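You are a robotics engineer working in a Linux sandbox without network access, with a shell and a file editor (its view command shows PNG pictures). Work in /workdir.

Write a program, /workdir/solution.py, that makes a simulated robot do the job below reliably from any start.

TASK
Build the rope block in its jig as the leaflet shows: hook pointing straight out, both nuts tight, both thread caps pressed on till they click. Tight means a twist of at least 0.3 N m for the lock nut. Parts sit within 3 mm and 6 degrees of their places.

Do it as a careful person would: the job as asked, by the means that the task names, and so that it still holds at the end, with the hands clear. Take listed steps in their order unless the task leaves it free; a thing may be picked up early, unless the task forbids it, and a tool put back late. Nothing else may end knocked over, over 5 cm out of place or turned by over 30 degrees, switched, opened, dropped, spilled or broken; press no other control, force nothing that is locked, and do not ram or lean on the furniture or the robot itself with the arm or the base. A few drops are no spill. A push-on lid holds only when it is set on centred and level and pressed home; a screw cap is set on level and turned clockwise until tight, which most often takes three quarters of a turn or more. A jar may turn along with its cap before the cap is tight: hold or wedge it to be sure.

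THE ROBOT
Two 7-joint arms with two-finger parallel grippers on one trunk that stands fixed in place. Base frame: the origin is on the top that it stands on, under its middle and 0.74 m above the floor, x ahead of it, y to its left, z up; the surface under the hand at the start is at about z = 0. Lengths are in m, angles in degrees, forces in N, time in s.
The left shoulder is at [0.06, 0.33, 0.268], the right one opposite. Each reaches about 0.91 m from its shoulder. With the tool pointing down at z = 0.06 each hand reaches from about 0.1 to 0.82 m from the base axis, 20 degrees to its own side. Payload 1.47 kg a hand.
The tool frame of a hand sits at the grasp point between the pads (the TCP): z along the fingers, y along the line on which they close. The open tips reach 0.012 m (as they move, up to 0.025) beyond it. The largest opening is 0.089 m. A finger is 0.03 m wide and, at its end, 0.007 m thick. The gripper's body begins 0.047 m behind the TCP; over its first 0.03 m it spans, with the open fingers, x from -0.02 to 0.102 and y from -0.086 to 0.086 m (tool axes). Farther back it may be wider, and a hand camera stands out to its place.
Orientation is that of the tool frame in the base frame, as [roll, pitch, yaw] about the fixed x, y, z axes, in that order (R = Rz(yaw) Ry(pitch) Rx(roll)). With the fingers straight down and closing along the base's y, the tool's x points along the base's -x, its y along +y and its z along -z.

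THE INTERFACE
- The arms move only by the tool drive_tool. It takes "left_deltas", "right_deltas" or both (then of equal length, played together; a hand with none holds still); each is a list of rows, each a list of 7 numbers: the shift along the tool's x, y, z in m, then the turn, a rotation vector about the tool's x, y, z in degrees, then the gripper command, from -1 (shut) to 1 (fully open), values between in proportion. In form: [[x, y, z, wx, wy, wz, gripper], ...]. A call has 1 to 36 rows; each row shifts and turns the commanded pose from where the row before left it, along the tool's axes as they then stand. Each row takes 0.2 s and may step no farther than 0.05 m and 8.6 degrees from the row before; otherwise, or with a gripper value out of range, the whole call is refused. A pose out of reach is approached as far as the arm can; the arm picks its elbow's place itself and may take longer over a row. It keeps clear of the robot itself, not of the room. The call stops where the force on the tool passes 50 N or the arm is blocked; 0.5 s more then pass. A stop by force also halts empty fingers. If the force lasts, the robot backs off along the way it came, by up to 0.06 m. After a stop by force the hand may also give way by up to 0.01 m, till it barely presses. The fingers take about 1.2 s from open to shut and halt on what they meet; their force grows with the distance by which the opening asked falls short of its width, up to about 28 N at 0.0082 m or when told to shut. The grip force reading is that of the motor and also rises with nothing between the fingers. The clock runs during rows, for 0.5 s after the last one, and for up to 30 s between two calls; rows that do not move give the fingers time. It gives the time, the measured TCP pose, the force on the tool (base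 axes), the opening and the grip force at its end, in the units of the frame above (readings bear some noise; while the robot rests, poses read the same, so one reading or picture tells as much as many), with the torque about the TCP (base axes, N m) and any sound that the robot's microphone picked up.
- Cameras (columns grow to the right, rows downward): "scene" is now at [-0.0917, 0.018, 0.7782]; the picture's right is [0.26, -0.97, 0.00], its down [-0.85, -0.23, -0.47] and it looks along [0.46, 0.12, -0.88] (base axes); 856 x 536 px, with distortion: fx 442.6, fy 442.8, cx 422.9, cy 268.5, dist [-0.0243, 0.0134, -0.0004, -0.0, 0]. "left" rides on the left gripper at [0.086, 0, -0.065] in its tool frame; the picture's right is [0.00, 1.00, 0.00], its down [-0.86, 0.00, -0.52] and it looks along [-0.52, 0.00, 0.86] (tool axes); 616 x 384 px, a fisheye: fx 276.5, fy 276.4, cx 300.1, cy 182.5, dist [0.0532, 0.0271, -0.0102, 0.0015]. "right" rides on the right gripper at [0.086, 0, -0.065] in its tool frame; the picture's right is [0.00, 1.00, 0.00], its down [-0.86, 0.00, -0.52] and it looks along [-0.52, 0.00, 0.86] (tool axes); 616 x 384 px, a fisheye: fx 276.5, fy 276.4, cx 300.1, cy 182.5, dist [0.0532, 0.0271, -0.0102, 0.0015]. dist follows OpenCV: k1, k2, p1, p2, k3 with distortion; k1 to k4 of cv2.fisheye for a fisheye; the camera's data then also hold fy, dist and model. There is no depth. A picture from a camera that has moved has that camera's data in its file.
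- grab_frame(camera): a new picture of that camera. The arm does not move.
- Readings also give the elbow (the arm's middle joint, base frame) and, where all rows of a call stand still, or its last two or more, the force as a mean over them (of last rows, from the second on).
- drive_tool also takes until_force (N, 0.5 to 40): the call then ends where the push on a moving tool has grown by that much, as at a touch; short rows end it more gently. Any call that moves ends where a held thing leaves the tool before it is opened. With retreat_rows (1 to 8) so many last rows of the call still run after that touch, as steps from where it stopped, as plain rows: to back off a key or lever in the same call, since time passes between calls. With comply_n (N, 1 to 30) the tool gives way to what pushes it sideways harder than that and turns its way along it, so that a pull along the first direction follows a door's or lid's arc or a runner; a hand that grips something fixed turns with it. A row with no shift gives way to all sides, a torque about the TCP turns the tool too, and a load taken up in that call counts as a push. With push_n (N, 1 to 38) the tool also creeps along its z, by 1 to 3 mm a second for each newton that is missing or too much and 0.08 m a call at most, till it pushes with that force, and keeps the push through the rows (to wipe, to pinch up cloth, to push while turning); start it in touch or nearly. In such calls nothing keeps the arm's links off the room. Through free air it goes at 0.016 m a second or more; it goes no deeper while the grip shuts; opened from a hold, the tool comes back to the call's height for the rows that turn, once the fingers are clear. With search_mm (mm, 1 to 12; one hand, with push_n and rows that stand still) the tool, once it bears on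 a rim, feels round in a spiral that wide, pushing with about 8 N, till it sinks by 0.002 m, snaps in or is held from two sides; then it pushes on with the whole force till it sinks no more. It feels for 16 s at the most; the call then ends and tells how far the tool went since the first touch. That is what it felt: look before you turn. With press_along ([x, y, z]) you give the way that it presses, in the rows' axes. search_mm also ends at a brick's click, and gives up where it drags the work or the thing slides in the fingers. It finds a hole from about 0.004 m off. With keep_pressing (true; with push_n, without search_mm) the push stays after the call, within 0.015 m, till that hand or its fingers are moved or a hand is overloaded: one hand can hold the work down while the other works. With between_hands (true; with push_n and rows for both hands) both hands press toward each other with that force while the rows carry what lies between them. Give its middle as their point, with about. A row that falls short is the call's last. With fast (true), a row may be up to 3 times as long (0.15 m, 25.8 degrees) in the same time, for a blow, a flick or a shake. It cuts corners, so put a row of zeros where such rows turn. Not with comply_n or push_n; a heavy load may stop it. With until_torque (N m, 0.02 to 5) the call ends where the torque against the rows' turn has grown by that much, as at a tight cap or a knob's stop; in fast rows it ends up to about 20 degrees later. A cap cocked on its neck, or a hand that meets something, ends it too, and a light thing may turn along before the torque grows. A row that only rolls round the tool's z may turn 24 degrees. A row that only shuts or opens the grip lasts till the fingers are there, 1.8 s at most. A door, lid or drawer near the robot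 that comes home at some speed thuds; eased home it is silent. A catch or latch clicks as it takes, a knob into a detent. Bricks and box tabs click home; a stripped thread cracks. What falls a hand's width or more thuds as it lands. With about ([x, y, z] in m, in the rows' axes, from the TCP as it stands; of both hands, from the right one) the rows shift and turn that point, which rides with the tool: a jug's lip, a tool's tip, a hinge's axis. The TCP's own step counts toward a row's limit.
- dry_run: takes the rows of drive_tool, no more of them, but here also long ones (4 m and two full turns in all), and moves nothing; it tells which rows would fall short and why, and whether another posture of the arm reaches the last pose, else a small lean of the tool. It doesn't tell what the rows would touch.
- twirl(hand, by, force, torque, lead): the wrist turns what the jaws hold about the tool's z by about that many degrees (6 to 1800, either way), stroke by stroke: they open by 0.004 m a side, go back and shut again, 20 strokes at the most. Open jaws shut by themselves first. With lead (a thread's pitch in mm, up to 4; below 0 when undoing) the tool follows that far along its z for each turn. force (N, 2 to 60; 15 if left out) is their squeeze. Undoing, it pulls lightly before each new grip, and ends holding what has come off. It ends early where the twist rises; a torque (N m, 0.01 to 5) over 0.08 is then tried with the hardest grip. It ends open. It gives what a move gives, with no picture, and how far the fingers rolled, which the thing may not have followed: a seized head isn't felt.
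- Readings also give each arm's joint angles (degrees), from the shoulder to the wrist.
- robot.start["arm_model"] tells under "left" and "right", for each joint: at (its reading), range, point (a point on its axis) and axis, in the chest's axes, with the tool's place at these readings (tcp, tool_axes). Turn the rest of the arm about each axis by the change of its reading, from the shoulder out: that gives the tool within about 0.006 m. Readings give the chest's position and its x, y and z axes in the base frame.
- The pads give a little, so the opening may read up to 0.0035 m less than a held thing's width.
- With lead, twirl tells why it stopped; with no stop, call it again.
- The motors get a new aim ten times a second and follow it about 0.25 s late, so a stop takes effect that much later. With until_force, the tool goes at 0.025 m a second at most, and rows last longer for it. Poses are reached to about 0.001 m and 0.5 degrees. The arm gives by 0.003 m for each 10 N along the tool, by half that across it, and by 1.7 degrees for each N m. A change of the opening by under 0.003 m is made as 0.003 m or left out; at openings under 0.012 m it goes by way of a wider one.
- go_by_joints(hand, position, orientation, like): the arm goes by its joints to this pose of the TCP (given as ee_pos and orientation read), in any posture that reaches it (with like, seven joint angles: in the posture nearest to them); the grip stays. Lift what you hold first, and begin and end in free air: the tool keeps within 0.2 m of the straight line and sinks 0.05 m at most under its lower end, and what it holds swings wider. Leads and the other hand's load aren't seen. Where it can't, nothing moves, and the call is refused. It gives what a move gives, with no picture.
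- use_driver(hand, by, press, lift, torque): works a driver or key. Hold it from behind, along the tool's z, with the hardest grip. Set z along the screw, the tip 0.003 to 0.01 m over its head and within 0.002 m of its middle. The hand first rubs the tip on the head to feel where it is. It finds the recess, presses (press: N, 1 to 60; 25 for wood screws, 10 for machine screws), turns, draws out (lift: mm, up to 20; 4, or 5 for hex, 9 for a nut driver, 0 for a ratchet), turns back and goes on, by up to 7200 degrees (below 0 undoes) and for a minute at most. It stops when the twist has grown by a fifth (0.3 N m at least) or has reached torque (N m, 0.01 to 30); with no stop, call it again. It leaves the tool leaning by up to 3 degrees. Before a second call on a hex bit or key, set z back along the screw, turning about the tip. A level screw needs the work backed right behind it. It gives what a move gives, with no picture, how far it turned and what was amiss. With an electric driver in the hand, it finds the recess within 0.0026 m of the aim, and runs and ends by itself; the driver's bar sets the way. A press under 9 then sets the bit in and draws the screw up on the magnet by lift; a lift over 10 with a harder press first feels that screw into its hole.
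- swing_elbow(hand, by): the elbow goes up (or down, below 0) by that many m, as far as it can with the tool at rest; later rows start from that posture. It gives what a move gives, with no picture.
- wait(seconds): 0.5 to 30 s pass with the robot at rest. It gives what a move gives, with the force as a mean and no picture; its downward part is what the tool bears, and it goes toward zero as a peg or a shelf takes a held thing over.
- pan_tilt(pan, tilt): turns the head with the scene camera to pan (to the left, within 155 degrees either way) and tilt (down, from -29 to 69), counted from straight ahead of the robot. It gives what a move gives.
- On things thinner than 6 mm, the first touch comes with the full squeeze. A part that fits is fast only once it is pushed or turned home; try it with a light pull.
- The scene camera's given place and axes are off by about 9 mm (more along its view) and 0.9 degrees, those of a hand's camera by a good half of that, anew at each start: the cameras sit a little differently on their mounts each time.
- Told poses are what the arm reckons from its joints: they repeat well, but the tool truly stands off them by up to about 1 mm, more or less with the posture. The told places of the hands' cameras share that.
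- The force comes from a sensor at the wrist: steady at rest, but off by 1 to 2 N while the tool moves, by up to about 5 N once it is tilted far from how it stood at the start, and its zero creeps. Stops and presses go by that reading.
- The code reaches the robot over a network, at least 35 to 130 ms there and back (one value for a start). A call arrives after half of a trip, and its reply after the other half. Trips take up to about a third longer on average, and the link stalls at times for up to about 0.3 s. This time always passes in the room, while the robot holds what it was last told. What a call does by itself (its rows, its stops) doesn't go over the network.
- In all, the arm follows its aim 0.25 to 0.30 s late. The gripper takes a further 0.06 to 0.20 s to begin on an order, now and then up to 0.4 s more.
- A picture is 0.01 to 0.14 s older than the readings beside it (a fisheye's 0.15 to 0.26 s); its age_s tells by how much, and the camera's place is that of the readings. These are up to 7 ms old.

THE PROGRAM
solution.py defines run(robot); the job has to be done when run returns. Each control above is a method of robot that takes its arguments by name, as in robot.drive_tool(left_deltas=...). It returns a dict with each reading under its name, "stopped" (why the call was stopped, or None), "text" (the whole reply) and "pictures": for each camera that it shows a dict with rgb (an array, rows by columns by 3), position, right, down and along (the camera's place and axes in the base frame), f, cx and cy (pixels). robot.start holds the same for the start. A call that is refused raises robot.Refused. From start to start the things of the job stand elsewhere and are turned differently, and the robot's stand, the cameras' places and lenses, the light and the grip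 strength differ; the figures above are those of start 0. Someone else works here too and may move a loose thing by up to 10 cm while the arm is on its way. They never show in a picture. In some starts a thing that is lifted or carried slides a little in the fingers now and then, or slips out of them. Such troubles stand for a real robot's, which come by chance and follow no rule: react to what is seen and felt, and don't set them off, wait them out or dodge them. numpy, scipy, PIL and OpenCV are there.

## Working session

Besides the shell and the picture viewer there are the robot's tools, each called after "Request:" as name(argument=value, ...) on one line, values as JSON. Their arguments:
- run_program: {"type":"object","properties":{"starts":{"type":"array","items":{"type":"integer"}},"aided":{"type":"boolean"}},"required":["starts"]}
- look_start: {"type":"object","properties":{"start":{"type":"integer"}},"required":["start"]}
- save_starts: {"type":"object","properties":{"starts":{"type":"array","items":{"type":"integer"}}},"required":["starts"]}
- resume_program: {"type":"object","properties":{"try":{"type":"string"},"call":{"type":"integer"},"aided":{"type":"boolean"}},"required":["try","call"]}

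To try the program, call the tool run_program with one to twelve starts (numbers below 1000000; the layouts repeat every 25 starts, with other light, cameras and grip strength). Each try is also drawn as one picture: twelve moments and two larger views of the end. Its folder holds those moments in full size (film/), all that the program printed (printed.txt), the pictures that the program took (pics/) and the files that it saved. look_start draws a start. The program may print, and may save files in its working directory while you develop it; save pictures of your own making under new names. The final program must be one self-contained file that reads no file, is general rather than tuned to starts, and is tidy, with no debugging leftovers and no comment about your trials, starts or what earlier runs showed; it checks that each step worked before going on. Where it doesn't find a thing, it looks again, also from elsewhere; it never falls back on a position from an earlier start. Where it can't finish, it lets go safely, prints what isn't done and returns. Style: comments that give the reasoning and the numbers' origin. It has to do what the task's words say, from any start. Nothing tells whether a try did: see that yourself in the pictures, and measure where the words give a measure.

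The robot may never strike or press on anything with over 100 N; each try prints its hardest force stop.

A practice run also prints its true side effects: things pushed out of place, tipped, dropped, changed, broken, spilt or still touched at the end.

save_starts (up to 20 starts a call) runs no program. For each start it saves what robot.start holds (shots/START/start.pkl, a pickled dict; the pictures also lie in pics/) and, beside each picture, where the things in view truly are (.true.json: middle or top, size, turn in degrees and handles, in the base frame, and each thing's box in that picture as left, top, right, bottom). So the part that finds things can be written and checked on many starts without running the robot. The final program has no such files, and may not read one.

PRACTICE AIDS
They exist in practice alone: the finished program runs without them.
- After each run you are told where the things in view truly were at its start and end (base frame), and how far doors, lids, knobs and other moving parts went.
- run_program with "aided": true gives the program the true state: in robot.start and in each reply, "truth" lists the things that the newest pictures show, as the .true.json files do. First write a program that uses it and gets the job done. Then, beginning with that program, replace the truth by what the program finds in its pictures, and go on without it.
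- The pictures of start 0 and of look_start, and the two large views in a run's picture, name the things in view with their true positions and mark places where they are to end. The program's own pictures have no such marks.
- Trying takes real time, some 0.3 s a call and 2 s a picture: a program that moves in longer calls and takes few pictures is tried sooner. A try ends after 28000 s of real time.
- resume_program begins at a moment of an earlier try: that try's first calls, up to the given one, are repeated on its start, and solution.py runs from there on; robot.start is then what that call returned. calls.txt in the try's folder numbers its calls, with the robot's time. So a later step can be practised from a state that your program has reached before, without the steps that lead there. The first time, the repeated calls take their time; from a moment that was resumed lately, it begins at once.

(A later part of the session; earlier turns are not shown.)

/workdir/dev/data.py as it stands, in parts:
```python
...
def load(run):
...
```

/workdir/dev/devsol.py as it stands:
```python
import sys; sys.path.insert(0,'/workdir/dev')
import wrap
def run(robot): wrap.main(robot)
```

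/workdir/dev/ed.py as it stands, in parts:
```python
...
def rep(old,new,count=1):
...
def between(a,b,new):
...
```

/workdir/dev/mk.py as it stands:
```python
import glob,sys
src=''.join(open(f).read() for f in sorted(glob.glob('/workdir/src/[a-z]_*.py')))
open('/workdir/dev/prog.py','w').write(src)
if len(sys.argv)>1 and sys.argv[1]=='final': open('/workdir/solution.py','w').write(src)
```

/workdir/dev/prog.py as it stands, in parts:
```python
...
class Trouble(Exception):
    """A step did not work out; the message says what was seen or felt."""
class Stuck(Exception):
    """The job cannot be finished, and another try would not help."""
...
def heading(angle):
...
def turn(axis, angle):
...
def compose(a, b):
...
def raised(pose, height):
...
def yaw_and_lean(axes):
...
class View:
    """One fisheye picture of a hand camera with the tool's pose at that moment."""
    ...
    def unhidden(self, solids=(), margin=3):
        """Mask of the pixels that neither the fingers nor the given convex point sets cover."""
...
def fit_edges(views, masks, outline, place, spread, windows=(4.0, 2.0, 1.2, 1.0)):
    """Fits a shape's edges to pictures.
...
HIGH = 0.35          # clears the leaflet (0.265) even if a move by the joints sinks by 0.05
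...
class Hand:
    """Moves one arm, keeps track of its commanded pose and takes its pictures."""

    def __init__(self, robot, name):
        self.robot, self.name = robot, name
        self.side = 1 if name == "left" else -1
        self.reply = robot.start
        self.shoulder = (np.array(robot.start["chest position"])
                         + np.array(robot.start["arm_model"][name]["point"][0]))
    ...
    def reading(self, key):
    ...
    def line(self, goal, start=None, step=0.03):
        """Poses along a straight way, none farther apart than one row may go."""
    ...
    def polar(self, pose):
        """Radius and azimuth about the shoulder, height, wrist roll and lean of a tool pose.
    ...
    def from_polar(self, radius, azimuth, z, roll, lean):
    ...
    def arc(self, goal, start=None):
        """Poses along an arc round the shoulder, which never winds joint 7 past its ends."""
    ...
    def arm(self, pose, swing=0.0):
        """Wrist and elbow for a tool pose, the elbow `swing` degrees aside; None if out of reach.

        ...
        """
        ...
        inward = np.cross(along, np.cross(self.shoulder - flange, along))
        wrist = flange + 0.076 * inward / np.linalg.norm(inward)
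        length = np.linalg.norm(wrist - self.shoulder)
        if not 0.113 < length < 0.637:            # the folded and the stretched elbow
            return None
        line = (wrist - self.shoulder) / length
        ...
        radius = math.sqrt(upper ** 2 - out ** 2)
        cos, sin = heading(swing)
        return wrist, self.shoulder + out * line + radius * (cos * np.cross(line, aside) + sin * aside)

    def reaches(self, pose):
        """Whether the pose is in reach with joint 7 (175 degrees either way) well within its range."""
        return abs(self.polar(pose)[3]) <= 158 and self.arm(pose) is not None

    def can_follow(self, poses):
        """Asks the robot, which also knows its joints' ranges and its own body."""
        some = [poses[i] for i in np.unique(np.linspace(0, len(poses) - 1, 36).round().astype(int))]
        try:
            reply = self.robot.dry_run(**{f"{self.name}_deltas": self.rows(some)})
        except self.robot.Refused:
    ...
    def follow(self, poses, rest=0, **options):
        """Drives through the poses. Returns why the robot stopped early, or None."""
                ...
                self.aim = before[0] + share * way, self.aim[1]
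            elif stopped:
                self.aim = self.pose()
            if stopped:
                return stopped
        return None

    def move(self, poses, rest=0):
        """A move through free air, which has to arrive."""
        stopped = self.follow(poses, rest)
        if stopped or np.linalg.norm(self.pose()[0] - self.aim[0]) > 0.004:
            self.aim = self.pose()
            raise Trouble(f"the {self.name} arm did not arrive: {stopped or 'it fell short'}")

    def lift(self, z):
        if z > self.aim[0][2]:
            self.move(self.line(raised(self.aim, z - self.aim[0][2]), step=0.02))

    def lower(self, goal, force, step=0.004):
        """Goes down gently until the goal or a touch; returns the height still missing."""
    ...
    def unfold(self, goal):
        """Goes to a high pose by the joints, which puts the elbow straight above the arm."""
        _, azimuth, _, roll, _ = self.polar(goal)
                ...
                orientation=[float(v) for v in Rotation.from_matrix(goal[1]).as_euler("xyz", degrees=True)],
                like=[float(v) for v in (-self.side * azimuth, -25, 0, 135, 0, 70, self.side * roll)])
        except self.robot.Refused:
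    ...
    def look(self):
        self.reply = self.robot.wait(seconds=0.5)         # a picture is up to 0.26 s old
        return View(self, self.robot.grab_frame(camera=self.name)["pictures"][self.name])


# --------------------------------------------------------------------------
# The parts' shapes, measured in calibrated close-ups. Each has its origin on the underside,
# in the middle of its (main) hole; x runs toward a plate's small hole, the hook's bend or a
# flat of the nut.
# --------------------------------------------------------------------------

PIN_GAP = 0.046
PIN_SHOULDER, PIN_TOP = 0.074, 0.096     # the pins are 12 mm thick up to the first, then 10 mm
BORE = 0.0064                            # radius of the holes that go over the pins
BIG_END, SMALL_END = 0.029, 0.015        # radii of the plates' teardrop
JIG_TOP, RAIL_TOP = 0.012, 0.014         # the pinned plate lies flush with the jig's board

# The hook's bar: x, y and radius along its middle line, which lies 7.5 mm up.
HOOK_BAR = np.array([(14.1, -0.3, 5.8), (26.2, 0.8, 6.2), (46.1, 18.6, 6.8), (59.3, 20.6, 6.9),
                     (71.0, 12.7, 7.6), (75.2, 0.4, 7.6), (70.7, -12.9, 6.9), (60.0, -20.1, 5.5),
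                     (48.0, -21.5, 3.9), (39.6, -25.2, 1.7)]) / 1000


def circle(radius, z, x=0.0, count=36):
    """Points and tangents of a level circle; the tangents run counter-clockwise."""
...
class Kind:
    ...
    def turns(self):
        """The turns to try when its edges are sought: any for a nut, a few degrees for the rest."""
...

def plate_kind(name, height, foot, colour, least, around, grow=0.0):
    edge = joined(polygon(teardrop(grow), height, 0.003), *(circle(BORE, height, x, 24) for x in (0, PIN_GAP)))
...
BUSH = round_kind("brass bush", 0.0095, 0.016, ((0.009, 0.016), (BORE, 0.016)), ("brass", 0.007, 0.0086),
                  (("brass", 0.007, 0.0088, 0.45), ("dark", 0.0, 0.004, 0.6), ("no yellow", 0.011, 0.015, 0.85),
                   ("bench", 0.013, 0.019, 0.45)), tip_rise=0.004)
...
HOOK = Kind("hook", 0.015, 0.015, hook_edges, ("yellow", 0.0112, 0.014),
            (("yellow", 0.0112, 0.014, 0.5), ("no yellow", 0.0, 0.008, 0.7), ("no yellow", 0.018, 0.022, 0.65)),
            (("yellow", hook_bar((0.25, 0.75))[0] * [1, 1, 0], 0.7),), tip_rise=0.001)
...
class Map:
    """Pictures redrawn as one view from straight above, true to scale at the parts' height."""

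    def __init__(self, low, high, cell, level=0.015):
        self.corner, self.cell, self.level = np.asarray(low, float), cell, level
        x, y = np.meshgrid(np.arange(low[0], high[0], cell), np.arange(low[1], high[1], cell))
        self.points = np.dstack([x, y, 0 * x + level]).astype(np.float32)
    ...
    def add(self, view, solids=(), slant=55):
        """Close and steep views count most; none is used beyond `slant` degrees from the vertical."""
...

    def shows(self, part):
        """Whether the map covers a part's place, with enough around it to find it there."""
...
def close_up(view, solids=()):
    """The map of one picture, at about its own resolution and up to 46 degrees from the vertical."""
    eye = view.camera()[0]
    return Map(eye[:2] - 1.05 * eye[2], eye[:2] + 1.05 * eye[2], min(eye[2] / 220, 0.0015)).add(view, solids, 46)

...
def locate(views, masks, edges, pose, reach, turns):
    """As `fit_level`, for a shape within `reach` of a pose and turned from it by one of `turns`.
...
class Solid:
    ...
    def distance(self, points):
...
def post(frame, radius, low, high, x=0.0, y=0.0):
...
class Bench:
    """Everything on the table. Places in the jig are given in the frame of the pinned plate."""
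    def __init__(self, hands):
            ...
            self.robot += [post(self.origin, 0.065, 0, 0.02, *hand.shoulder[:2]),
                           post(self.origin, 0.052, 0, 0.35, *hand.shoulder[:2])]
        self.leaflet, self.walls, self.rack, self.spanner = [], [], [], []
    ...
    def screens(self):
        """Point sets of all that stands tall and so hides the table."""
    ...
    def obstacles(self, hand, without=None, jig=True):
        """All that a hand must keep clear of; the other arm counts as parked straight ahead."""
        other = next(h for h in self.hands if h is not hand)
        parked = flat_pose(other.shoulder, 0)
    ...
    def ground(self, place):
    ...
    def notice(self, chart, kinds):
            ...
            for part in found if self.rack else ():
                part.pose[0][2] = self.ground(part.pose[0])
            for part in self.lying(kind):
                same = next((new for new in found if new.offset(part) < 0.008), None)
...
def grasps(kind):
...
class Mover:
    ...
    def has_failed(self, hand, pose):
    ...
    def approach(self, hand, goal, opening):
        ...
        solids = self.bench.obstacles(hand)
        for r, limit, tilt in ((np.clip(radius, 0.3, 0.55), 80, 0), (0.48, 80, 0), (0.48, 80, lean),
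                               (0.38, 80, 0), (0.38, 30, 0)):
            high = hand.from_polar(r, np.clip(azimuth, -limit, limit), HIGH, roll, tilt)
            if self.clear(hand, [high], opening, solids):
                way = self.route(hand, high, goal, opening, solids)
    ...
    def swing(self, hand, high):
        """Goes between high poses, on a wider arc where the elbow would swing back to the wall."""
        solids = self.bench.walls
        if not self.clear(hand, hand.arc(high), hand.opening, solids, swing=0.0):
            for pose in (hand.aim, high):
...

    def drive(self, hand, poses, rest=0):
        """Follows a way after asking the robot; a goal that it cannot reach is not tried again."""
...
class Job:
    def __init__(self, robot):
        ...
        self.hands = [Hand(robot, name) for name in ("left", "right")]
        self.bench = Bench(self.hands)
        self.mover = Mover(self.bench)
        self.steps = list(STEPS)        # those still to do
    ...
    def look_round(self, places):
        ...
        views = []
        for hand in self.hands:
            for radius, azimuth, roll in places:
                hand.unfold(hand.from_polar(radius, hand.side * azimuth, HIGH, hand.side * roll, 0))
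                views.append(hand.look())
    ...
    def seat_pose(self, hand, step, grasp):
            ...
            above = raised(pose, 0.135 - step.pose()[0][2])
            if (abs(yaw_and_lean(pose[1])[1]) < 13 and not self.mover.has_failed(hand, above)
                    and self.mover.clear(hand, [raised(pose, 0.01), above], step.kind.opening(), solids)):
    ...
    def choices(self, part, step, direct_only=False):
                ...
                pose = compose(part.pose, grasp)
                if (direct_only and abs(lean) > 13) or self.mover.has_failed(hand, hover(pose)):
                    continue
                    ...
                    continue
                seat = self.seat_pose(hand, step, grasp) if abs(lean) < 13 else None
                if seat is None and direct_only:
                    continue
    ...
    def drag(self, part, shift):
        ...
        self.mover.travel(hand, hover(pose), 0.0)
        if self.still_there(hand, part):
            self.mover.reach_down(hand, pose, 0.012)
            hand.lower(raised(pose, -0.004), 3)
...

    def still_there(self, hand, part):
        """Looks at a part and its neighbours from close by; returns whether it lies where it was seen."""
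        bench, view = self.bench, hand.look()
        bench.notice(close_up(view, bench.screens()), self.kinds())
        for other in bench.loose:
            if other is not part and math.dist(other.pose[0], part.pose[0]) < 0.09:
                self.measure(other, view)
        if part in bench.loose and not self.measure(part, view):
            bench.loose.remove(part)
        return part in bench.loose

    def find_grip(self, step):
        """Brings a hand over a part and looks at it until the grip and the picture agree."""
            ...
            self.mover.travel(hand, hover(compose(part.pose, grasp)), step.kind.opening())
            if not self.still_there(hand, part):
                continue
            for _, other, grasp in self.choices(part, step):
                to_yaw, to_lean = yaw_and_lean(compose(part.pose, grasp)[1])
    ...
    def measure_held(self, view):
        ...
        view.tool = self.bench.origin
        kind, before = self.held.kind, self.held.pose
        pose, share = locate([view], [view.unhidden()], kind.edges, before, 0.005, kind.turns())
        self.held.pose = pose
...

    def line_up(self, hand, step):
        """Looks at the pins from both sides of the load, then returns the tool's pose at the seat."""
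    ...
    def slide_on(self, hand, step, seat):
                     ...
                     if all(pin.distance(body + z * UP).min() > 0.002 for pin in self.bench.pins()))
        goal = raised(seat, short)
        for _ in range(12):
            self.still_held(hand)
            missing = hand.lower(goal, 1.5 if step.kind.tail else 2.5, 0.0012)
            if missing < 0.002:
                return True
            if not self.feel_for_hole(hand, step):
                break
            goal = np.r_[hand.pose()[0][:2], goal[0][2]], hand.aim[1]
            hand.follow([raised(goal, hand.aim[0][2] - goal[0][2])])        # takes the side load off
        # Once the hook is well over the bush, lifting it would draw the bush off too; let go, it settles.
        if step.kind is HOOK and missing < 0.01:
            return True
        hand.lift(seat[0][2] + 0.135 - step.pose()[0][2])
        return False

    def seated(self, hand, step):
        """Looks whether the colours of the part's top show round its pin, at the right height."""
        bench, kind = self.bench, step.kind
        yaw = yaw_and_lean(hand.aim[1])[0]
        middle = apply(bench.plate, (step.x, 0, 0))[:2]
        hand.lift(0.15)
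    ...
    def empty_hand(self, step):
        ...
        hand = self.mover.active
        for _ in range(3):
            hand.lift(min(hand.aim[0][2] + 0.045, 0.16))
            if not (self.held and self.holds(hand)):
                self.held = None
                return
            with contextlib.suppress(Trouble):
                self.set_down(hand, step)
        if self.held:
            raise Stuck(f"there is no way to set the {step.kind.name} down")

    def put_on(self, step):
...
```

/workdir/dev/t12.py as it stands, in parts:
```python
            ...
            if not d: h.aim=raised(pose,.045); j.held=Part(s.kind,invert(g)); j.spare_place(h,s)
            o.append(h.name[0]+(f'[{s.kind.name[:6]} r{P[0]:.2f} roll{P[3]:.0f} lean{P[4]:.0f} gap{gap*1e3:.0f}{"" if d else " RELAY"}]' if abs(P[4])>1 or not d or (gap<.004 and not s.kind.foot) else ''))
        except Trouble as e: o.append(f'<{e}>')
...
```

```bash
cd /workdir; cp -r src /tmp/src_028; cd dev; python3 - <<'E'
from ed import *
# --- flipped wrist
rep('''    """Moves one arm, keeps track of its commanded pose and takes its pictures."""

    def __init__(self, robot, name):
        self.robot, self.name = robot, name
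''','''    """Moves one arm, keeps track of its commanded pose and takes its pictures."""

    flip = 0        # see FlippedHand

    def __init__(self, robot, name):
        self.robot, self.name, self.plain = robot, name, self
''')
rep('''        wrist = flange + 0.076 * inward / np.linalg.norm(inward)
        length = np.linalg.norm(wrist - self.shoulder)
        if not 0.113 < length < 0.637:            # the folded and the stretched elbow
''','''        wrist = flange + (-0.076 if self.flip else 0.076) * inward / np.linalg.norm(inward)
        length = np.linalg.norm(wrist - self.shoulder)
        if not 0.136 < length < 0.637:            # the folded and the stretched elbow
''')
rep('''        cos, sin = heading(swing)
''','''        cos, sin = heading(swing + 22 * self.flip * self.side)      # a flipped arm's elbow stands aside
''')
between('''        """Whether the pose is in reach with joint 7''','''    def can_follow''','''        """Whether the pose is in reach with joint 7 (175 degrees either way) well within its range."""
        return abs(self.polar(pose)[3]) <= 158 and self.arm(pose) is not None

    def posture(self, azimuth, roll):
        """Joint angles with the elbow straight above the arm; the right arm's mirror the left's."""
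        return -self.side * azimuth, -25, 0, 135, 0, 70, self.side * roll

''')
rep('''        """Goes to a high pose by the joints, which puts the elbow straight above the arm."""''',
    '''        """Goes to a high pose by the joints, which brings the arm into its posture."""''')
rep('''like=[float(v) for v in (-self.side * azimuth, -25, 0, 135, 0, 70, self.side * roll)])''','''like=[float(v) for v in self.posture(azimuth, roll)])''')
rep('''        return View(self, self.robot.grab_frame(camera=self.name)["pictures"][self.name])
''','''        return View(self, self.robot.grab_frame(camera=self.name)["pictures"][self.name])


class FlippedHand(Hand):
    """The same arm with joint 5 turned over, one way or the other (`flip` is 1 or -1).

    The wrist then stands beyond the tool instead of before it. So the arm reaches parts at
    its own foot, for which the elbow could not fold far enough otherwise.
    """

    __slots__ = ("flip",)

    def __init__(self, hand, flip):
        self.__dict__, self.flip = hand.__dict__, flip        # all else is shared

    def reaches(self, pose):
        return self.flip * self.side * self.polar(pose)[3] >= -10 and super().reaches(pose)

    def posture(self, azimuth, roll):
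        flip = self.flip
        return 60 * flip - self.side * azimuth, -12, -45 * flip, 104, 165 * flip, -85, self.side * roll - 160 * flip
''')
rep('''        other = next(h for h in self.hands if h is not hand)''','''        other = next(h for h in self.hands if h is not hand.plain)''')
rep('''                           post(self.origin, 0.052, 0, 0.35, *hand.shoulder[:2])]''','''                           post(self.origin, 0.052, 0, 0.2, *hand.shoulder[:2]),
                           post(self.origin, 0.07, 0.2, 0.35, *hand.shoulder[:2])]''')
between('''        for r, limit, tilt in ((np.clip(radius, 0.3, 0.55), 80, 0)''','''            if self.clear(hand, [high], opening, solids):''','''        if hand.flip:       # as the wrist turns over, the tool swings out by 0.2 m
            highs = [hand.from_polar(r, hand.side * a, HIGH, roll, 0) for r, a in ((0.3, 0), (0.42, -25))]
            highs = [high for high in highs if all(wall.distance(high[0][None]) > 0.3 for wall in self.bench.walls)]
        else:
            highs = [hand.from_polar(r, np.clip(azimuth, -limit, limit), HIGH, roll, tilt) for r, limit, tilt in (
                (np.clip(radius, 0.3, 0.55), 80, 0), (0.48, 80, 0), (0.48, 80, lean), (0.38, 80, 0), (0.38, 30, 0))]
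        for high in highs:
''')
between('''        solids = self.bench.walls
''','''    def drive(self''','''        plain = hand.plain
        if hand.reading("joint angles")[5] < 0:         # the wrist is flipped
            plain.unfold(hand.aim)
        if not self.clear(plain, hand.arc(high), hand.opening, self.bench.walls, swing=0.0):
            for pose in (hand.aim, high):
                plain.unfold(hand.from_polar(0.48, *hand.polar(pose)[1:]))
        plain.unfold(high)
        if hand.flip:
            hand.unfold(high)

    def park(self):
        if self.active:
            self.rise(self.active)
            self.swing(self.active.plain, self.active.from_polar(0.3, 0, HIGH, 0, 0))
            self.active = None

''')
rep('''        self.bench = Bench(self.hands)
''','''        self.flipped = [FlippedHand(hand, flip) for hand in self.hands for flip in (1, -1)]
        self.bench = Bench(self.hands)
''')
rep('''            if (abs(yaw_and_lean(pose[1])[1]) < 13 and not self.mover.has_failed(hand, above)''','''            if (abs(yaw_and_lean(pose[1])[1]) < 16 and not hand.flip and not self.mover.has_failed(hand, above)''')
rep('''        for hand in self.hands:
            solids = bench.obstacles(hand, without=part)
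            for lean, grasp in grasps(kind):''','''        flipped = [hand for hand in self.flipped if math.dist(hand.shoulder[:2], part.pose[0][:2]) < 0.22]
        for hand in self.hands + ([] if direct_only or kind.foot else flipped):
            solids = bench.obstacles(hand, without=part)
            for lean, grasp in grasps(kind):''')
rep('''                seat = self.seat_pose(hand, step, grasp) if abs(lean) < 13 else None
''','''                seat = self.seat_pose(hand, step, grasp)
''')
rep('''                if (direct_only and abs(lean) > 13) or''','''                if (direct_only and abs(lean) > 16) or''')
# --- aim keeping
rep('''            elif stopped:
                self.aim = self.pose()
            if stopped:
                return stopped
''','''            elif stopped or f"{self.name} hand out of reach" in self.reply["text"]:
                self.aim = self.pose()
            if stopped:
                return stopped
''')
between('''        stopped = self.follow(poses, rest)
''','''    def lift''','''        stopped = self.follow(poses, rest)
        if not stopped and 0.002 < math.dist(self.pose()[0], poses[-1][0]) < 0.01:
            self.aim = self.pose()          # pushing has shifted the robot's aim from the one kept here
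            stopped = self.follow(self.line(poses[-1]), rest)
        if stopped or math.dist(self.pose()[0], poses[-1][0]) > 0.004:
            self.aim = self.pose()
            raise Trouble(f"the {self.name} arm did not arrive: {stopped or 'it fell short'}")

''')
# --- parallax
rep('''    def __init__(self, low, high, cell, level=0.015):
        self.corner, self.cell, self.level = np.asarray(low, float), cell, level
''','''    def __init__(self, low, high, cell, level=0.015, eye=None):
        self.corner, self.cell, self.level, self.eye = np.asarray(low, float), cell, level, eye
''')
rep('''    def shows(self, part):''','''    def true_place(self, xy, z):
        """Where a thing at height z lies that the map shows at xy; known for a map of one picture."""
        if self.eye is None:
            return xy
        return self.eye[:2] + (xy - self.eye[:2]) * (self.eye[2] - z) / (self.eye[2] - self.level)

    def shows(self, part):''')
rep('''    return Map(eye[:2] - 1.05 * eye[2], eye[:2] + 1.05 * eye[2], min(eye[2] / 220, 0.0015)).add(view, solids, 46)''',
'''    chart = Map(eye[:2] - 1.05 * eye[2], eye[:2] + 1.05 * eye[2], min(eye[2] / 220, 0.0015), eye=eye)
    return chart.add(view, solids, 46)''')
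rep('''                part.pose[0][2] = self.ground(part.pose[0])
''','''                z = self.ground(part.pose[0])
                part.pose[0][:] = *chart.true_place(part.pose[0][:2], z + kind.height), z
''')
between('''    def still_there(self''','''    def find_grip''','''    def still_there(self, hand, part):
        """Looks at a part and its neighbours from close by; returns it if it lies about where it was seen."""
        bench, view, place = self.bench, hand.look(), part.pose[0]
        bench.notice(close_up(view, bench.screens()), self.kinds())
        fitted = [other for other in bench.loose if math.dist(other.pose[0], place) < 0.09 and self.measure(other, view)]
        if part in bench.loose and part not in fitted:
            bench.loose.remove(part)
        return next((other for other in fitted if other.kind is part.kind and math.dist(other.pose[0], place) < 0.012), None)

''')
rep('''            if not self.still_there(hand, part):
                continue
''','''            part = self.still_there(hand, part)
            if part is None:
                continue
''')
rep('''        if self.still_there(hand, part):
            self.mover.reach_down''','''        part = self.still_there(hand, part)
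        if part:
            self.mover.reach_down''')
# --- plates: size and droop
rep('''def plate_kind(name, height, foot, colour, least, around, grow=0.0):''','''def plate_kind(name, height, foot, colour, least, around, grow=0.0003):''')
between('''        kind, before = self.held.kind, self.held.pose
''','''    def line_up''','''        kind, before, mask = self.held.kind, self.held.pose, view.unhidden()
        pose, share = locate([view], [mask], kind.edges, before, 0.005, kind.turns())
        if kind.foot:       # a plate is held off its middle, and may droop
            def place(x, level=pose):
                return compose(level, (x[:3], turn("zy", x[3:]))), None

            x, share = fit_edges([view], [mask], lambda x, eye: kind.edges(eye), place,
                                 (0.001, 0.001, 0.001, 2.0, 2.0), (3, 2, 1.5, 1, 1))
            pose = place(x)[0]
        self.held.pose = pose
        return (share > (0.7 if kind.foot else 0.4)
                and math.dist(pose[0], before[0]) < (0.004 if kind is HOOK else 0.002))

''')
between('''        goal = raised(seat, short)
''','''    def seated''','''        goal = raised(seat, short)
        ledge = step.seat + BUSH.height if step.kind is HOOK else PIN_SHOULDER         # the lowest one

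        def past():
            return ledge - step.pose()[0][2] - (hand.pose()[0][2] - seat[0][2])

        for _ in range(12):
            self.still_held(hand)
            if hand.lower(goal, 5 if past() > 0.01 else 1.5 if step.kind.tail else 2.5, 0.0012) < 0.002:
                return True
            if not self.feel_for_hole(hand, step):
                break
            goal = np.r_[hand.pose()[0][:2], goal[0][2]], hand.aim[1]
            hand.follow([raised(goal, hand.aim[0][2] - goal[0][2])])        # takes the side load off
        # Lifting a part that jams this far down would draw others off with it; let go, it settles.
        if past() > 0.006:
            return True
        hand.lift(seat[0][2] + 0.135 - step.pose()[0][2])
        return False

''')
E
python3 mk.py; sed -i 's/o.append(h.name\[0\]+(/o.append((h.name[0].upper() if h.flip else h.name[0])+(/' t12.py; time python3 t12.py 2>&1 | cut -c1-330
```

```text
0 12 wall 0.30 llrr[brass  r0.56 roll-156 lean10 gap15]l[sheave r0.21 roll4 lean10 gap20]l[hook r0.33 roll-5 lean0 gap20 RELAY]rl[spacer r0.20 roll-1 lean10 gap20]L[sheave r0.17 roll-5 lean0 gap20 RELAY]rrlrl
1 11 wall 0.29 llrllr<DRAG divider plate [0.07 0.   0.  ]>rrlrlrrr
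2 8 wall 0.29 rrlrr[sheave r0.78 roll-22 lean-20 gap9 RELAY]lrll[sheave r0.82 roll-2 lean-40 gap20 RELAY]lrr[lock n r0.74 roll6 lean-12 gap20]lr[thread r0.33 roll-117 lean-12 gap9]
3 11 wall 0.31 llrL[brass  r0.12 roll-2 lean10 gap20 RELAY]llrL[spacer r0.12 roll-6 lean10 gap20 RELAY]l[sheave r0.19 roll4 lean10 gap11]rlrll
4 12 wall 0.15 rlrL[brass  r0.14 roll3 lean0 gap20 RELAY]l[sheave r0.18 roll8 lean10 gap20]lrlr[sheave r0.52 roll34 lean-12 gap20]rllll
5 12 rlrl[brass  r0.19 roll-4 lean10 gap20]l[sheave r0.18 roll-2 lean10 gap20]l<DRAG divider plate [0.07 0.   0.  ]>rrL[sheave r0.11 roll-1 lean10 gap20 RELAY]rrrlR[thread r0.13 roll-2 lean0 gap9 RELAY]
6 12 wall 0.27 llrlllrl[spacer r0.34 roll-113 lean-6 gap5]L[sheave r0.12 roll-1 lean10 gap20 RELAY]rrlrl
7 14 wall 0.30 lrrll[sheave r0.20 roll-2 lean10 gap20]l<DRAG divider plate [0.07 0.   0.  ]>rrl[sheave r0.17 roll7 lean10 gap20]rlrrr
8 11 wall 0.29 llrll[sheave r0.20 roll1 lean10 gap20]l<DRAG divider plate [0.07 0.   0.  ]>rl[spacer r0.34 roll81 lean10 gap9]r[sheave r0.54 roll-16 lean-12 gap20]rrlrr
9 13 wall 0.30 rrl[divide r0.71 roll24 lean-6 gap6]l[brass  r0.38 roll2 lean10 gap20]lR[hook r0.20 roll83 lean0 gap20 RELAY]r[divide r0.71 roll-26 lean-6 gap6]rrlrrlr
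10 12 wall 0.28 llrlll<DRAG divider plate [0.07 0.   0.  ]>rL[spacer r0.12 roll-1 lean10 gap20 RELAY]l[sheave r0.21 roll7 lean10 gap20]rrlrl
11 13 wall 0.28 llrlll<DRAG divider plate [0.07 0.   0.  ]>rlL[sheave r0.17 roll-0 lean0 gap20 RELAY]rlrrr
12 12 wall 0.22 llrl[brass  r0.19 roll-3 lean10 gap15]ll<DRAG divider plate [0.07 0.   0.  ]>rrlrrL[lock n r0.15 roll25 lean0 gap19 RELAY]rr
13 11 llrlll<DRAG divider plate [0.07 0.   0.  ]>rl[spacer r0.18 roll-5 lean10 gap20]lrllrr
14 13 wall 0.26 llrlll<DRAG divider plate [0.07 0.   0.  ]>rlrrrr[lock n r0.19 roll5 lean10 gap5]rl
15 12 wall 0.17 llrlllrl[spacer r0.18 roll-5 lean10 gap20]L[sheave r0.12 roll3 lean10 gap20 RELAY]rrrrl
16 12 wall 0.23 rrrrrrl[divide r0.71 roll21 lean-6 gap6]rR[sheave r0.12 roll-2 lean10 gap20 RELAY]lrL[lock n r0.13 roll-23 lean10 gap20 RELAY]rl
17 12 wall 0.26 lrrll[sheave r0.20 roll-4 lean10 gap20]l<DRAG divider plate [0.07 0.   0.  ]>rL[spacer r0.10 roll6 lean10 gap10 RELAY]r[sheave r0.52 roll64 lean-6 gap20]rll[lock n r0.21 roll27 lean10 gap20]lr
18 13 wall 0.29 llrL[brass  r0.13 roll-5 lean0 gap6 RELAY]rl[hook r0.38 roll10 lean0 gap20 RELAY]<DRAG divider plate [0.07 0.   0.  ]>rlL[sheave r0.16 roll4 lean0 gap20 RELAY]rrlrr
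19 12 wall 0.28 llrlll[hook r0.42 roll5 lean-12 gap10]<DRAG divider plate [0.07 0.   0.  ]>rL[spacer r0.12 roll-0 lean10 gap20 RELAY]lrrrll
20 13 llrrlr<DRAG divider plate [0.07 0.   0.  ]>rrlrl<DRAG lock nut [ 0.06 -0.04  0.  ]>rrl
21 12 llrrrr<DRAG divider plate [0.07 0.   0.  ]>rl[spacer r0.21 roll2 lean10 gap20]r[sheave r0.53 roll73 lean-6 gap16]rrrlr
22 12 wall 0.31 rlrlllr[divide r0.20 roll70 lean10 gap6]ll[sheave r0.20 roll-3 lean10 gap20]rllll
23 13 wall 0.27 rlrlL[sheave r0.15 roll0 lean0 gap20 RELAY]l<DRAG divider plate [0.07 0.   0.  ]>rlL[sheave r0.16 roll-6 lean0 gap20 RELAY]rrllr
24 13 wall 0.22 llrll[sheave r0.21 roll3 lean10 gap20]lrlL[sheave r0.15 roll5 lean0 gap20 RELAY]rrlll
real	5m1.079s
user	5m0.351s
sys	0m0.074s
```

```bash
cd /workdir/dev; cat > t39.py <<'E'
from rv import *
import os,re
n_runs=0; n_picks=0
for d in sorted(glob.glob('/workdir/runs/0[123]*_start*')):
    if not os.path.exists(d+'/log.txt') or not os.path.exists(d+'/calls.pkl'): continue
    L=open(d+'/log.txt').read().splitlines(); picks=[l for l in L if re.search(r'\] grip [1-9]',l)]
    n_runs+=len(picks)>3; n_picks+=len(picks)
    S=[l for l in L if '!!' in l and('left the tool' in l or 'slipped' in l)]
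    if not S: continue
    calls=pickle.load(open(d+'/calls.pkl','rb'))
    for l in S:
        c=int(l[1:].split()[0]); g=[int(p[1:].split()[0]) for p in picks if int(p[1:].split()[0])<c][-1]
        while 'left_ee_pos' not in calls[c][2]: c-=1
        h=[x for x in('left','right') if x+'_deltas' in calls[g][1]][0]
        p0,p1=np.array(calls[g][2][h+'_ee_pos']),np.array(calls[c][2][h+'_ee_pos'])
        print(d[-12:],l.split('!! ')[1].split(' on ')[0],'dt %.1f'%(calls[c][2]['time']-calls[g][2]['time']),'calls',c-g,'dxy %.3f z %.3f'%(math.dist(p0[:2],p1[:2]),p1[2]),'slipped' in l and 'late' or '',calls[c][2].get('heard') or '')
print(n_runs,n_picks)
E
python3 t39.py
```

```text
s/022_start5 divider plate dt 2.9 calls 3 dxy 0.104 z 0.114  
s/022_start5 Stopped: the divider plate slipped out of the fingers. Not done: divider plate dt 5.4 calls 5 dxy 0.263 z 0.067 late 
023_start200 sheave dt 3.7 calls 3 dxy 0.097 z 0.094  
023_start200 divider plate dt 3.5 calls 3 dxy 0.107 z 0.114  
023_start203 sheave dt 3.4 calls 3 dxy 0.082 z 0.131  
023_start203 spacer dt 1.4 calls 1 dxy 0.001 z 0.075  
023_start203 sheave dt 3.4 calls 3 dxy 0.070 z 0.132  
023_start207 hook dt 1.4 calls 1 dxy 0.000 z 0.071  
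023_start213 sheave dt 3.6 calls 3 dxy 0.079 z 0.158  
025_start309 sheave dt 1.5 calls 1 dxy 0.001 z 0.069  
025_start309 top plate dt 1.4 calls 1 dxy 0.001 z 0.082  
025_start317 brass bush dt 3.8 calls 3 dxy 0.121 z 0.165  thud
028_start414 top plate dt 1.4 calls 1 dxy 0.000 z 0.082  
028_start423 brass bush dt 4.0 calls 3 dxy 0.256 z 0.151  thud
028_start423 sheave dt 3.8 calls 3 dxy 0.070 z 0.099  
028_start423 sheave dt 4.3 calls 3 dxy 0.222 z 0.072  
028_start423 lock nut dt 3.8 calls 3 dxy 0.096 z 0.151  thud
27 385
```

```bash
cd /workdir/dev; python3 - <<'E'
from ed import *
rep('''        for _ in range(3):
            hand.lift(min(hand.aim[0][2] + 0.045, 0.16))
            if not (self.held and self.holds(hand)):
                self.held = None
                return
            with contextlib.suppress(Trouble):
                self.set_down(hand, step)
        if self.held:
            raise Stuck(f"there is no way to set the {step.kind.name} down")
''','''        for _ in range(4):
            with contextlib.suppress(Trouble):
                hand.lift(min(hand.aim[0][2] + 0.045, 0.16))
                if self.held and self.holds(hand):
                    self.set_down(hand, step)
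                self.held = None
                return
        if self.held:
            raise Stuck(f"there is no way to set the {step.kind.name} down")
''')
E
python3 mk.py; cd ..; cp dev/devsol.py solution.py
```

```text
(no output)
```

Request:
run_program(starts=[417,418,414,403,405,416,409], aided=true)

```text
start 417: the program ran to its end; ended at 1048 s after 548 calls; force stops 0; side effects: none; picture: runs/030_start417/film.png
truly, at the start (base frame, m): rope sheave middle [0.205, 0.475, 0.008], turned -19.0 degrees; rope sheave middle [0.122, 0.0, 0.008], turned 82.0 degrees; rope sheave middle [0.097, 0.188, 0.008], turned -135.0 degrees; divider plate middle [0.2, -0.273, 0.016], turned -90.0 degrees; black spacer middle [0.162, 0.322, 0.008], turned 91.0 degrees; divider plate middle [0.29, -0.273, 0.016], turned -90.0 degrees; black spacer middle [0.269, 0.194, 0.008], turned 39.0 degrees; top cheek plate middle [0.38, -0.273, 0.017], turned -90.0 degrees; brass hook bush middle [0.357, 0.115, 0.008], turned 151.0 degrees; lifting hook middle [0.404, 0.23, 0.008], turned 3.0 degrees; lock nut middle [0.471, 0.348, 0.006], turned 34.0 degrees; thread cap middle [0.238, -0.157, 0.008], turned 163.0 degrees; lock nut middle [0.219, 0.196, 0.006], turned -103.0 degrees; thread cap middle [0.388, 0.163, 0.008], turned 103.0 degrees; block leaflet middle [0.583, -0.053, 0.133], turned -93.0 degrees; pinned cheek plate middle [0.25, 0.004, 0.051], turned -90.0 degrees
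truly, at the end (base frame, m): rope sheave middle [0.249, 0.022, 0.04], turned -153.0 degrees; rope sheave middle [0.249, 0.022, 0.02], turned 143.0 degrees; rope sheave middle [0.097, 0.188, 0.008], turned -135.0 degrees; divider plate middle [0.249, 0.006, 0.05], turned -90.0 degrees; black spacer middle [0.162, 0.322, 0.008], turned 91.0 degrees; divider plate middle [0.249, 0.005, 0.03], turned -90.0 degrees; black spacer middle [0.25, -0.025, 0.02], turned -12.0 degrees; top cheek plate middle [0.38, -0.273, 0.017], turned -90.0 degrees; lifting hook middle [0.249, -0.058, 0.04], turned -94.0 degrees; lock nut middle [0.471, 0.348, 0.006], turned 34.0 degrees; thread cap middle [0.238, -0.157, 0.008], turned 163.0 degrees; lock nut middle [0.219, 0.196, 0.006], turned -103.0 degrees; thread cap middle [0.388, 0.163, 0.008], turned 103.0 degrees; blue box spanner middle [0.28, -0.4, 0.054], turned 0.0 degrees; block leaflet middle [0.583, -0.053, 0.133], turned -93.0 degrees
Stopped: the spacer does not get onto its pin. Not done: spacer on the hook pin at 52 mm and the 6 steps after it.

start 418: the program ran to its end; ended at 1638 s after 937 calls; force stops 0; side effects: none; picture: runs/030_start418/film.png
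truly, at the start (base frame, m): rope sheave middle [0.364, 0.013, 0.008], turned -64.0 degrees; rope sheave middle [0.096, -0.087, 0.008], turned 177.0 degrees; rope sheave middle [0.221, 0.329, 0.008], turned -116.0 degrees; divider plate middle [0.2, -0.273, 0.016], turned -90.0 degrees; black spacer middle [0.319, 0.156, 0.008], turned 4.0 degrees; divider plate middle [0.281, -0.274, 0.016], turned -93.0 degrees; black spacer middle [0.352, 0.267, 0.008], turned -23.0 degrees; top cheek plate middle [0.38, -0.273, 0.017], turned -90.0 degrees; brass hook bush middle [0.046, 0.201, 0.008], turned 94.0 degrees; lifting hook middle [0.442, 0.339, 0.008], turned 153.0 degrees; lock nut middle [0.123, 0.121, 0.006], turned -37.0 degrees; thread cap middle [0.44, -0.134, 0.008], turned 51.0 degrees; lock nut middle [0.375, -0.127, 0.006], turned 82.0 degrees; thread cap middle [0.298, -0.143, 0.008], turned -146.0 degrees; block leaflet middle [0.623, -0.014, 0.133], turned -91.0 degrees; pinned cheek plate middle [0.25, 0.004, 0.051], turned -90.0 degrees
truly, at the end (base frame, m): rope sheave middle [0.251, 0.02, 0.02], turned -112.0 degrees; rope sheave middle [0.251, 0.02, 0.04], turned 173.0 degrees; rope sheave middle [0.251, 0.02, 0.06], turned 165.0 degrees; divider plate middle [0.25, 0.004, 0.05], turned -92.0 degrees; black spacer middle [0.249, -0.026, 0.06], turned -61.0 degrees; divider plate middle [0.251, 0.004, 0.03], turned -93.0 degrees; black spacer middle [0.249, -0.025, 0.02], turned -103.0 degrees; top cheek plate middle [0.251, 0.004, 0.071], turned -93.0 degrees; lifting hook middle [0.249, -0.059, 0.04], turned -92.0 degrees; lock nut middle [0.249, -0.026, 0.08], turned -76.0 degrees; thread cap middle [0.251, 0.02, 0.096], turned 93.0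 degrees; lock nut middle [0.251, 0.02, 0.081], turned 125.0 degrees; thread cap middle [0.249, -0.026, 0.096], turned -134.0 degrees; blue box spanner middle [0.28, -0.4, 0.054], turned 0.0 degrees
The rope block is built.

start 414: the program ran to its end; ended at 1180 s after 594 calls; force stops 0; side effects: none; picture: runs/030_start414/film.png
truly, at the start (base frame, m): rope sheave middle [0.312, 0.227, 0.008], turned -65.0 degrees; rope sheave middle [0.197, -0.125, 0.008], turned -52.0 degrees; rope sheave middle [0.345, 0.084, 0.008], turned -163.0 degrees; divider plate middle [0.25, -0.323, 0.016], turned -90.0 degrees; black spacer middle [0.305, 0.339, 0.008], turned 80.0 degrees; divider plate middle [0.34, -0.323, 0.016], turned -90.0 degrees; black spacer middle [0.212, 0.017, 0.008], turned 93.0 degrees; top cheek plate middle [0.43, -0.323, 0.017], turned -90.0 degrees; brass hook bush middle [0.432, 0.024, 0.008], turned -4.0 degrees; lifting hook middle [0.503, 0.2, 0.008], turned 149.0 degrees; lock nut middle [0.199, -0.196, 0.006], turned 139.0 degrees; thread cap middle [0.519, 0.043, 0.008], turned -94.0 degrees; lock nut middle [0.425, -0.099, 0.006], turned -67.0 degrees; thread cap middle [0.416, -0.048, 0.008], turned 153.0 degrees; block leaflet middle [0.656, -0.207, 0.133], turned -90.0 degrees; pinned cheek plate middle [0.3, -0.046, 0.051], turned -90.0 degrees
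truly, at the end (base frame, m): rope sheave middle [0.302, -0.03, 0.06], turned -143.0 degrees; rope sheave middle [0.301, -0.03, 0.04], turned 32.0 degrees; rope sheave middle [0.302, -0.03, 0.02], turned 148.0 degrees; divider plate middle [0.301, -0.046, 0.05], turned -93.0 degrees; black spacer middle [0.298, -0.076, 0.02], turned -17.0 degrees; divider plate middle [0.3, -0.045, 0.03], turned -93.0 degrees; black spacer middle [0.298, -0.075, 0.06], turned -5.0 degrees; top cheek plate middle [0.301, -0.045, 0.071], turned -93.0 degrees; lifting hook middle [0.299, -0.11, 0.04], turned -93.0 degrees; lock nut middle [0.299, -0.076, 0.08], turned 164.0 degrees; thread cap middle [0.299, -0.076, 0.096], turned -113.0 degrees; lock nut middle [0.301, -0.03, 0.081], turned 5.0 degrees; thread cap middle [0.301, -0.03, 0.096], turned -164.0 degrees; blue box spanner middle [0.33, -0.45, 0.054], turned 0.0 degrees; block leaflet middle [0.656, -0.207, 0.133], turned -90.0 degrees; pinned cheek plate middle [0.3, -0.046, 0.051], turned -93.0 degrees
The rope block is built.

start 403: the program ran to its end; ended at 1239 s after 647 calls; force stops 0; side effects: none; picture: runs/030_start403/film.png
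truly, at the start (base frame, m): rope sheave middle [0.193, 0.187, 0.008], turned -73.0 degrees; rope sheave middle [0.342, 0.174, 0.008], turned -49.0 degrees; rope sheave middle [0.277, 0.413, 0.008], turned 90.0 degrees; divider plate middle [0.25, -0.223, 0.016], turned -90.0 degrees; black spacer middle [0.31, 0.289, 0.008], turned 28.0 degrees; divider plate middle [0.34, -0.223, 0.016], turned -90.0 degrees; black spacer middle [0.166, 0.265, 0.008], turned 38.0 degrees; top cheek plate middle [0.43, -0.223, 0.017], turned -90.0 degrees; brass hook bush middle [0.149, 0.414, 0.008], turned 71.0 degrees; lifting hook middle [0.45, 0.333, 0.008], turned -7.0 degrees; lock nut middle [0.447, 0.09, 0.006], turned 1.0 degrees; thread cap middle [0.495, 0.014, 0.008], turned 124.0 degrees; lock nut middle [0.324, -0.101, 0.006], turned 53.0 degrees; thread cap middle [0.391, 0.241, 0.008], turned 93.0 degrees; block leaflet middle [0.654, 0.003, 0.133], turned -95.0 degrees; pinned cheek plate middle [0.3, 0.054, 0.051], turned -90.0 degrees
truly, at the end (base frame, m): rope sheave middle [0.301, 0.07, 0.06], turned -121.0 degrees; rope sheave middle [0.301, 0.07, 0.02], turned -81.0 degrees; rope sheave middle [0.301, 0.07, 0.04], turned -14.0 degrees; divider plate middle [0.3, 0.054, 0.05], turned -93.0 degrees; divider plate middle [0.3, 0.054, 0.03], turned -93.0 degrees; black spacer middle [0.299, 0.024, 0.06], turned -25.0 degrees; top cheek plate middle [0.301, 0.054, 0.071], turned -93.0 degrees; lifting hook middle [0.3, -0.009, 0.04], turned -91.0 degrees; lock nut middle [0.301, 0.07, 0.081], turned -55.0 degrees; thread cap middle [0.301, 0.07, 0.096], turned 92.0 degrees; lock nut middle [0.299, 0.024, 0.08], turned -135.0 degrees; thread cap middle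 [0.299, 0.024, 0.096], turned 15.0 degrees; blue box spanner middle [0.33, -0.35, 0.054], turned 0.0 degrees; pinned cheek plate middle [0.3, 0.054, 0.051], turned -93.0 degrees
The rope block is built.

start 405: the program ran to its end; ended at 1379 s after 675 calls; force stops 0; side effects: none; picture: runs/030_start405/film.png
truly, at the start (base frame, m): rope sheave middle [0.151, 0.175, 0.008], turned -92.0 degrees; rope sheave middle [0.359, 0.033, 0.008], turned -61.0 degrees; rope sheave middle [0.063, 0.218, 0.008], turned -89.0 degrees; divider plate middle [0.2, -0.323, 0.016], turned -90.0 degrees; black spacer middle [0.347, -0.111, 0.008], turned -3.0 degrees; divider plate middle [0.29, -0.323, 0.016], turned -90.0 degrees; black spacer middle [0.144, -0.107, 0.008], turned 49.0 degrees; top cheek plate middle [0.38, -0.323, 0.017], turned -90.0 degrees; brass hook bush middle [0.255, 0.346, 0.008], turned -179.0 degrees; lifting hook middle [0.25, 0.11, 0.008], turned 131.0 degrees; lock nut middle [0.088, -0.117, 0.006], turned -116.0 degrees; thread cap middle [0.353, 0.204, 0.008], turned -174.0 degrees; lock nut middle [0.449, -0.11, 0.006], turned 26.0 degrees; thread cap middle [0.165, -0.25, 0.008], turned 95.0 degrees; pinned cheek plate middle [0.25, -0.046, 0.051], turned -90.0 degrees; blue box spanner middle [0.28, -0.45, 0.054], turned 0.0 degrees
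truly, at the end (base frame, m): rope sheave middle [0.252, -0.029, 0.04], turned -127.0 degrees; rope sheave middle [0.251, -0.029, 0.02], turned -109.0 degrees; rope sheave middle [0.251, -0.029, 0.06], turned -114.0 degrees; divider plate middle [0.25, -0.045, 0.05], turned -93.0 degrees; black spacer middle [0.248, -0.075, 0.02], turned 60.0 degrees; divider plate middle [0.25, -0.045, 0.03], turned -94.0 degrees; black spacer middle [0.249, -0.076, 0.06], turned 63.0 degrees; top cheek plate middle [0.251, -0.045, 0.071], turned -94.0 degrees; lifting hook middle [0.248, -0.108, 0.04], turned -92.0 degrees; lock nut middle [0.248, -0.075, 0.08], turned -136.0 degrees; thread cap middle [0.251, -0.029, 0.096], turned 123.0 degrees; lock nut middle [0.251, -0.029, 0.081], turned 8.0 degrees; thread cap middle [0.248, -0.075, 0.096], turned 153.0 degrees; blue box spanner middle [0.28, -0.45, 0.054], turned 0.0 degrees; pinned cheek plate middle [0.25, -0.045, 0.051], turned -93.0 degrees; block leaflet middle [0.62, -0.078, 0.133], turned -91.0 degrees
The rope block is built.

start 416: the program ran to its end; ended at 783 s after 541 calls; force stops 0; side effects: block base was pushed out of place; picture: runs/030_start416/film.png
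truly, at the start (base frame, m): rope sheave middle [0.497, -0.116, 0.008], turned -147.0 degrees; rope sheave middle [0.237, 0.1, 0.008], turned 128.0 degrees; rope sheave middle [0.156, -0.257, 0.008], turned -130.0 degrees; divider plate middle [0.725, -0.061, 0.016], turned 1.0 degrees; black spacer middle [0.467, -0.185, 0.008], turned -95.0 degrees; divider plate middle [0.725, 0.047, 0.016], turned -2.0 degrees; black spacer middle [0.316, 0.067, 0.008], turned -63.0 degrees; top cheek plate middle [0.725, 0.128, 0.017], turned -3.0 degrees; brass hook bush middle [0.305, -0.139, 0.008], turned 87.0 degrees; lifting hook middle [0.065, 0.115, 0.008], turned 136.0 degrees; lock nut middle [0.393, 0.136, 0.006], turned 91.0 degrees; thread cap middle [0.258, -0.027, 0.008], turned 75.0 degrees; lock nut middle [0.161, 0.253, 0.006], turned -150.0 degrees; thread cap middle [0.62, 0.025, 0.008], turned 176.0 degrees; pinned cheek plate middle [0.446, 0.0, 0.051], turned 0.0 degrees; block leaflet middle [0.508, 0.336, 0.133], turned -4.0 degrees
truly, at the end (base frame, m): rope sheave middle [0.352, 0.005, 0.02], turned -176.0 degrees; rope sheave middle [0.347, 0.006, 0.039], turned 52.0 degrees; rope sheave middle [0.156, -0.257, 0.008], turned -130.0 degrees; divider plate middle [0.365, 0.006, 0.032], turned 3.0 degrees; black spacer middle [0.416, -0.13, 0.008], turned -102.0 degrees; divider plate middle [0.36, 0.006, 0.055], turned 2.0 degrees; black spacer middle [0.396, 0.008, 0.029], turned -113.0 degrees; top cheek plate middle [0.725, 0.128, 0.017], turned -3.0 degrees; brass hook bush middle [0.392, 0.007, 0.049], turned 47.0 degrees; lifting hook middle [0.425, 0.001, 0.05], turned -14.0 degrees; lock nut middle [0.393, 0.136, 0.006], turned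 91.0 degrees; thread cap middle [0.258, -0.027, 0.008], turned 75.0 degrees; lock nut middle [0.161, 0.253, 0.006], turned -150.0 degrees; thread cap middle [0.62, 0.025, 0.008], turned 176.0 degrees; block leaflet middle [0.508, 0.336, 0.133], turned -4.0 degrees
Stopped: no divider plate is to be seen. Not done: divider plate on the main pin at 48 mm and the 7 steps after it.

start 409: the program ran to its end; ended at 1264 s after 669 calls; force stops 0; side effects: none; picture: runs/030_start409/film.png
truly, at the start (base frame, m): rope sheave middle [0.321, 0.04, 0.008], turned 110.0 degrees; rope sheave middle [0.309, -0.068, 0.008], turned -178.0 degrees; rope sheave middle [0.275, 0.19, 0.008], turned -37.0 degrees; divider plate middle [0.726, -0.047, 0.016], turned -2.0 degrees; black spacer middle [0.409, -0.115, 0.008], turned -139.0 degrees; divider plate middle [0.723, 0.04, 0.016], turned 0.0 degrees; black spacer middle [0.191, 0.186, 0.008], turned 12.0 degrees; top cheek plate middle [0.723, 0.13, 0.017], turned 0.0 degrees; brass hook bush middle [0.377, 0.118, 0.008], turned 178.0 degrees; lifting hook middle [0.24, -0.235, 0.008], turned 75.0 degrees; lock nut middle [0.493, -0.189, 0.006], turned 51.0 degrees; thread cap middle [0.648, -0.039, 0.008], turned 119.0 degrees; lock nut middle [0.531, -0.086, 0.006], turned 114.0 degrees; thread cap middle [0.481, 0.108, 0.008], turned 72.0 degrees; block leaflet middle [0.395, 0.35, 0.133], turned -2.0 degrees; pinned cheek plate middle [0.446, 0.0, 0.051], turned 0.0 degrees
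truly, at the end (base frame, m): rope sheave middle [0.43, 0.001, 0.06], turned 46.0 degrees; rope sheave middle [0.43, 0.001, 0.02], turned 132.0 degrees; rope sheave middle [0.43, 0.002, 0.04], turned -70.0 degrees; divider plate middle [0.446, 0.0, 0.05], turned -3.0 degrees; black spacer middle [0.476, -0.002, 0.02], turned -167.0 degrees; divider plate middle [0.446, 0.0, 0.03], turned -3.0 degrees; black spacer middle [0.476, -0.001, 0.06], turned -36.0 degrees; top cheek plate middle [0.446, 0.0, 0.071], turned -3.0 degrees; lifting hook middle [0.51, -0.001, 0.04], turned -2.0 degrees; lock nut middle [0.43, 0.001, 0.081], turned 34.0 degrees; thread cap middle [0.43, 0.001, 0.096], turned 86.0 degrees; lock nut middle [0.476, -0.002, 0.08], turned -167.0 degrees; thread cap middle [0.476, -0.002, 0.096], turned 99.0 degrees; block leaflet middle [0.395, 0.35, 0.133], turned -2.0 degrees
The rope block is built.
```

```bash
cd /workdir; awk '/===== hook/{f=1} f' runs/030_start416/log.txt | grep -v look_at | cut -c1-190 | head -70
```

```text
[262 390s] ===== hook on the hook pin at 32 mm
[262 390s] choose hook [0.091 0.093] right [44, 90, 3, 81, 0]
[268 401s]    fit measure [-1.7   0.14] -5.1 q 0.98
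[271 404s] lower -0.2 F[-0.4, -0.4, -0.4] M[0.08, -0.05, 0.0]
[272 406s] grip 14.4
[281 416s]    fit measure_held [ 0.06 -0.08] -0.0 q 0.83
[281 416s]    fit measure_pins [-1.6  -0.39] 0.3 q 0.72
[285 429s] lower 15.7 F[-0.2, -0.3, -2.1] M[0.05, -0.01, 0.0]
[286 431s] feel_for_hole True
[288 434s] lower 0.2 F[-0.4, -0.3, -2.3] M[0.05, -0.04, 0.0]
[293 440s]    fit measure_pins [0.33 0.12] -0.1 q 0.87
[293 440s] seated hook on the hook pin at 32 mm True
[293 440s] ===== divider plate on the main pin at 48 mm
[293 440s] choose divider plate [0.742 0.043] left [74, -23, 4, 37, -12]
[300 452s]    fit measure [-0.07  0.22] 0.5 q 1.0
[300 452s]    fit measure [-0.01 -2.2 ] -6.3 q 0.28
[300 452s] choose divider plate [0.709 0.048] left [71, -23, 4, 22, -6]
[304 455s]    fit measure [ 0.39 -0.03] 0.1 q 1.0
[304 455s]    fit measure [ 0.11 -2.99] -4.9 q 0.25
[304 455s]    fit measure [-10.81  -1.51] -0.0 q 1.0
[307 459s] lower -0.6 F[-0.1, 0.1, 0.4] M[-0.01, -0.03, -0.02]
[308 461s] grip 58.0
[317 469s]    fit measure_held [-0.38 -0.1 ] -0.1 q 0.98
[317 469s]    fit measure_pins [0.05 0.35] -0.0 q 0.83
[320 478s] lower 25.4 F[-0.7, 0.4, 0.3] M[-0.03, -0.03, -0.02]
[324 484s] feel_for_hole True
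[326 486s] lower 21.5 F[-2.7, 1.8, 0.0] M[0.03, -0.03, -0.03]
[328 489s] feel_for_hole True
[330 492s] lower 16.2 F[-2.7, 2.7, -0.8] M[0.0, -0.02, 0.03]
[332 495s] feel_for_hole True
[333 496s] !! divider plate on the main pin at 48 mm: the divider plate slipped out of the fingers
[339 501s]    fit measure_pins [0.5  3.04] 4.2 q 0.44
[342 503s]    fit measure_pins [-0.17 -3.14] -2.1 q 0.43
[342 503s] seated divider plate on the main pin at 48 mm False
[539 778s] !! Stopped: no divider plate is to be seen. Not done: divider plate on the main pin at 48 mm and the 7 steps after it.
cpu 37
```

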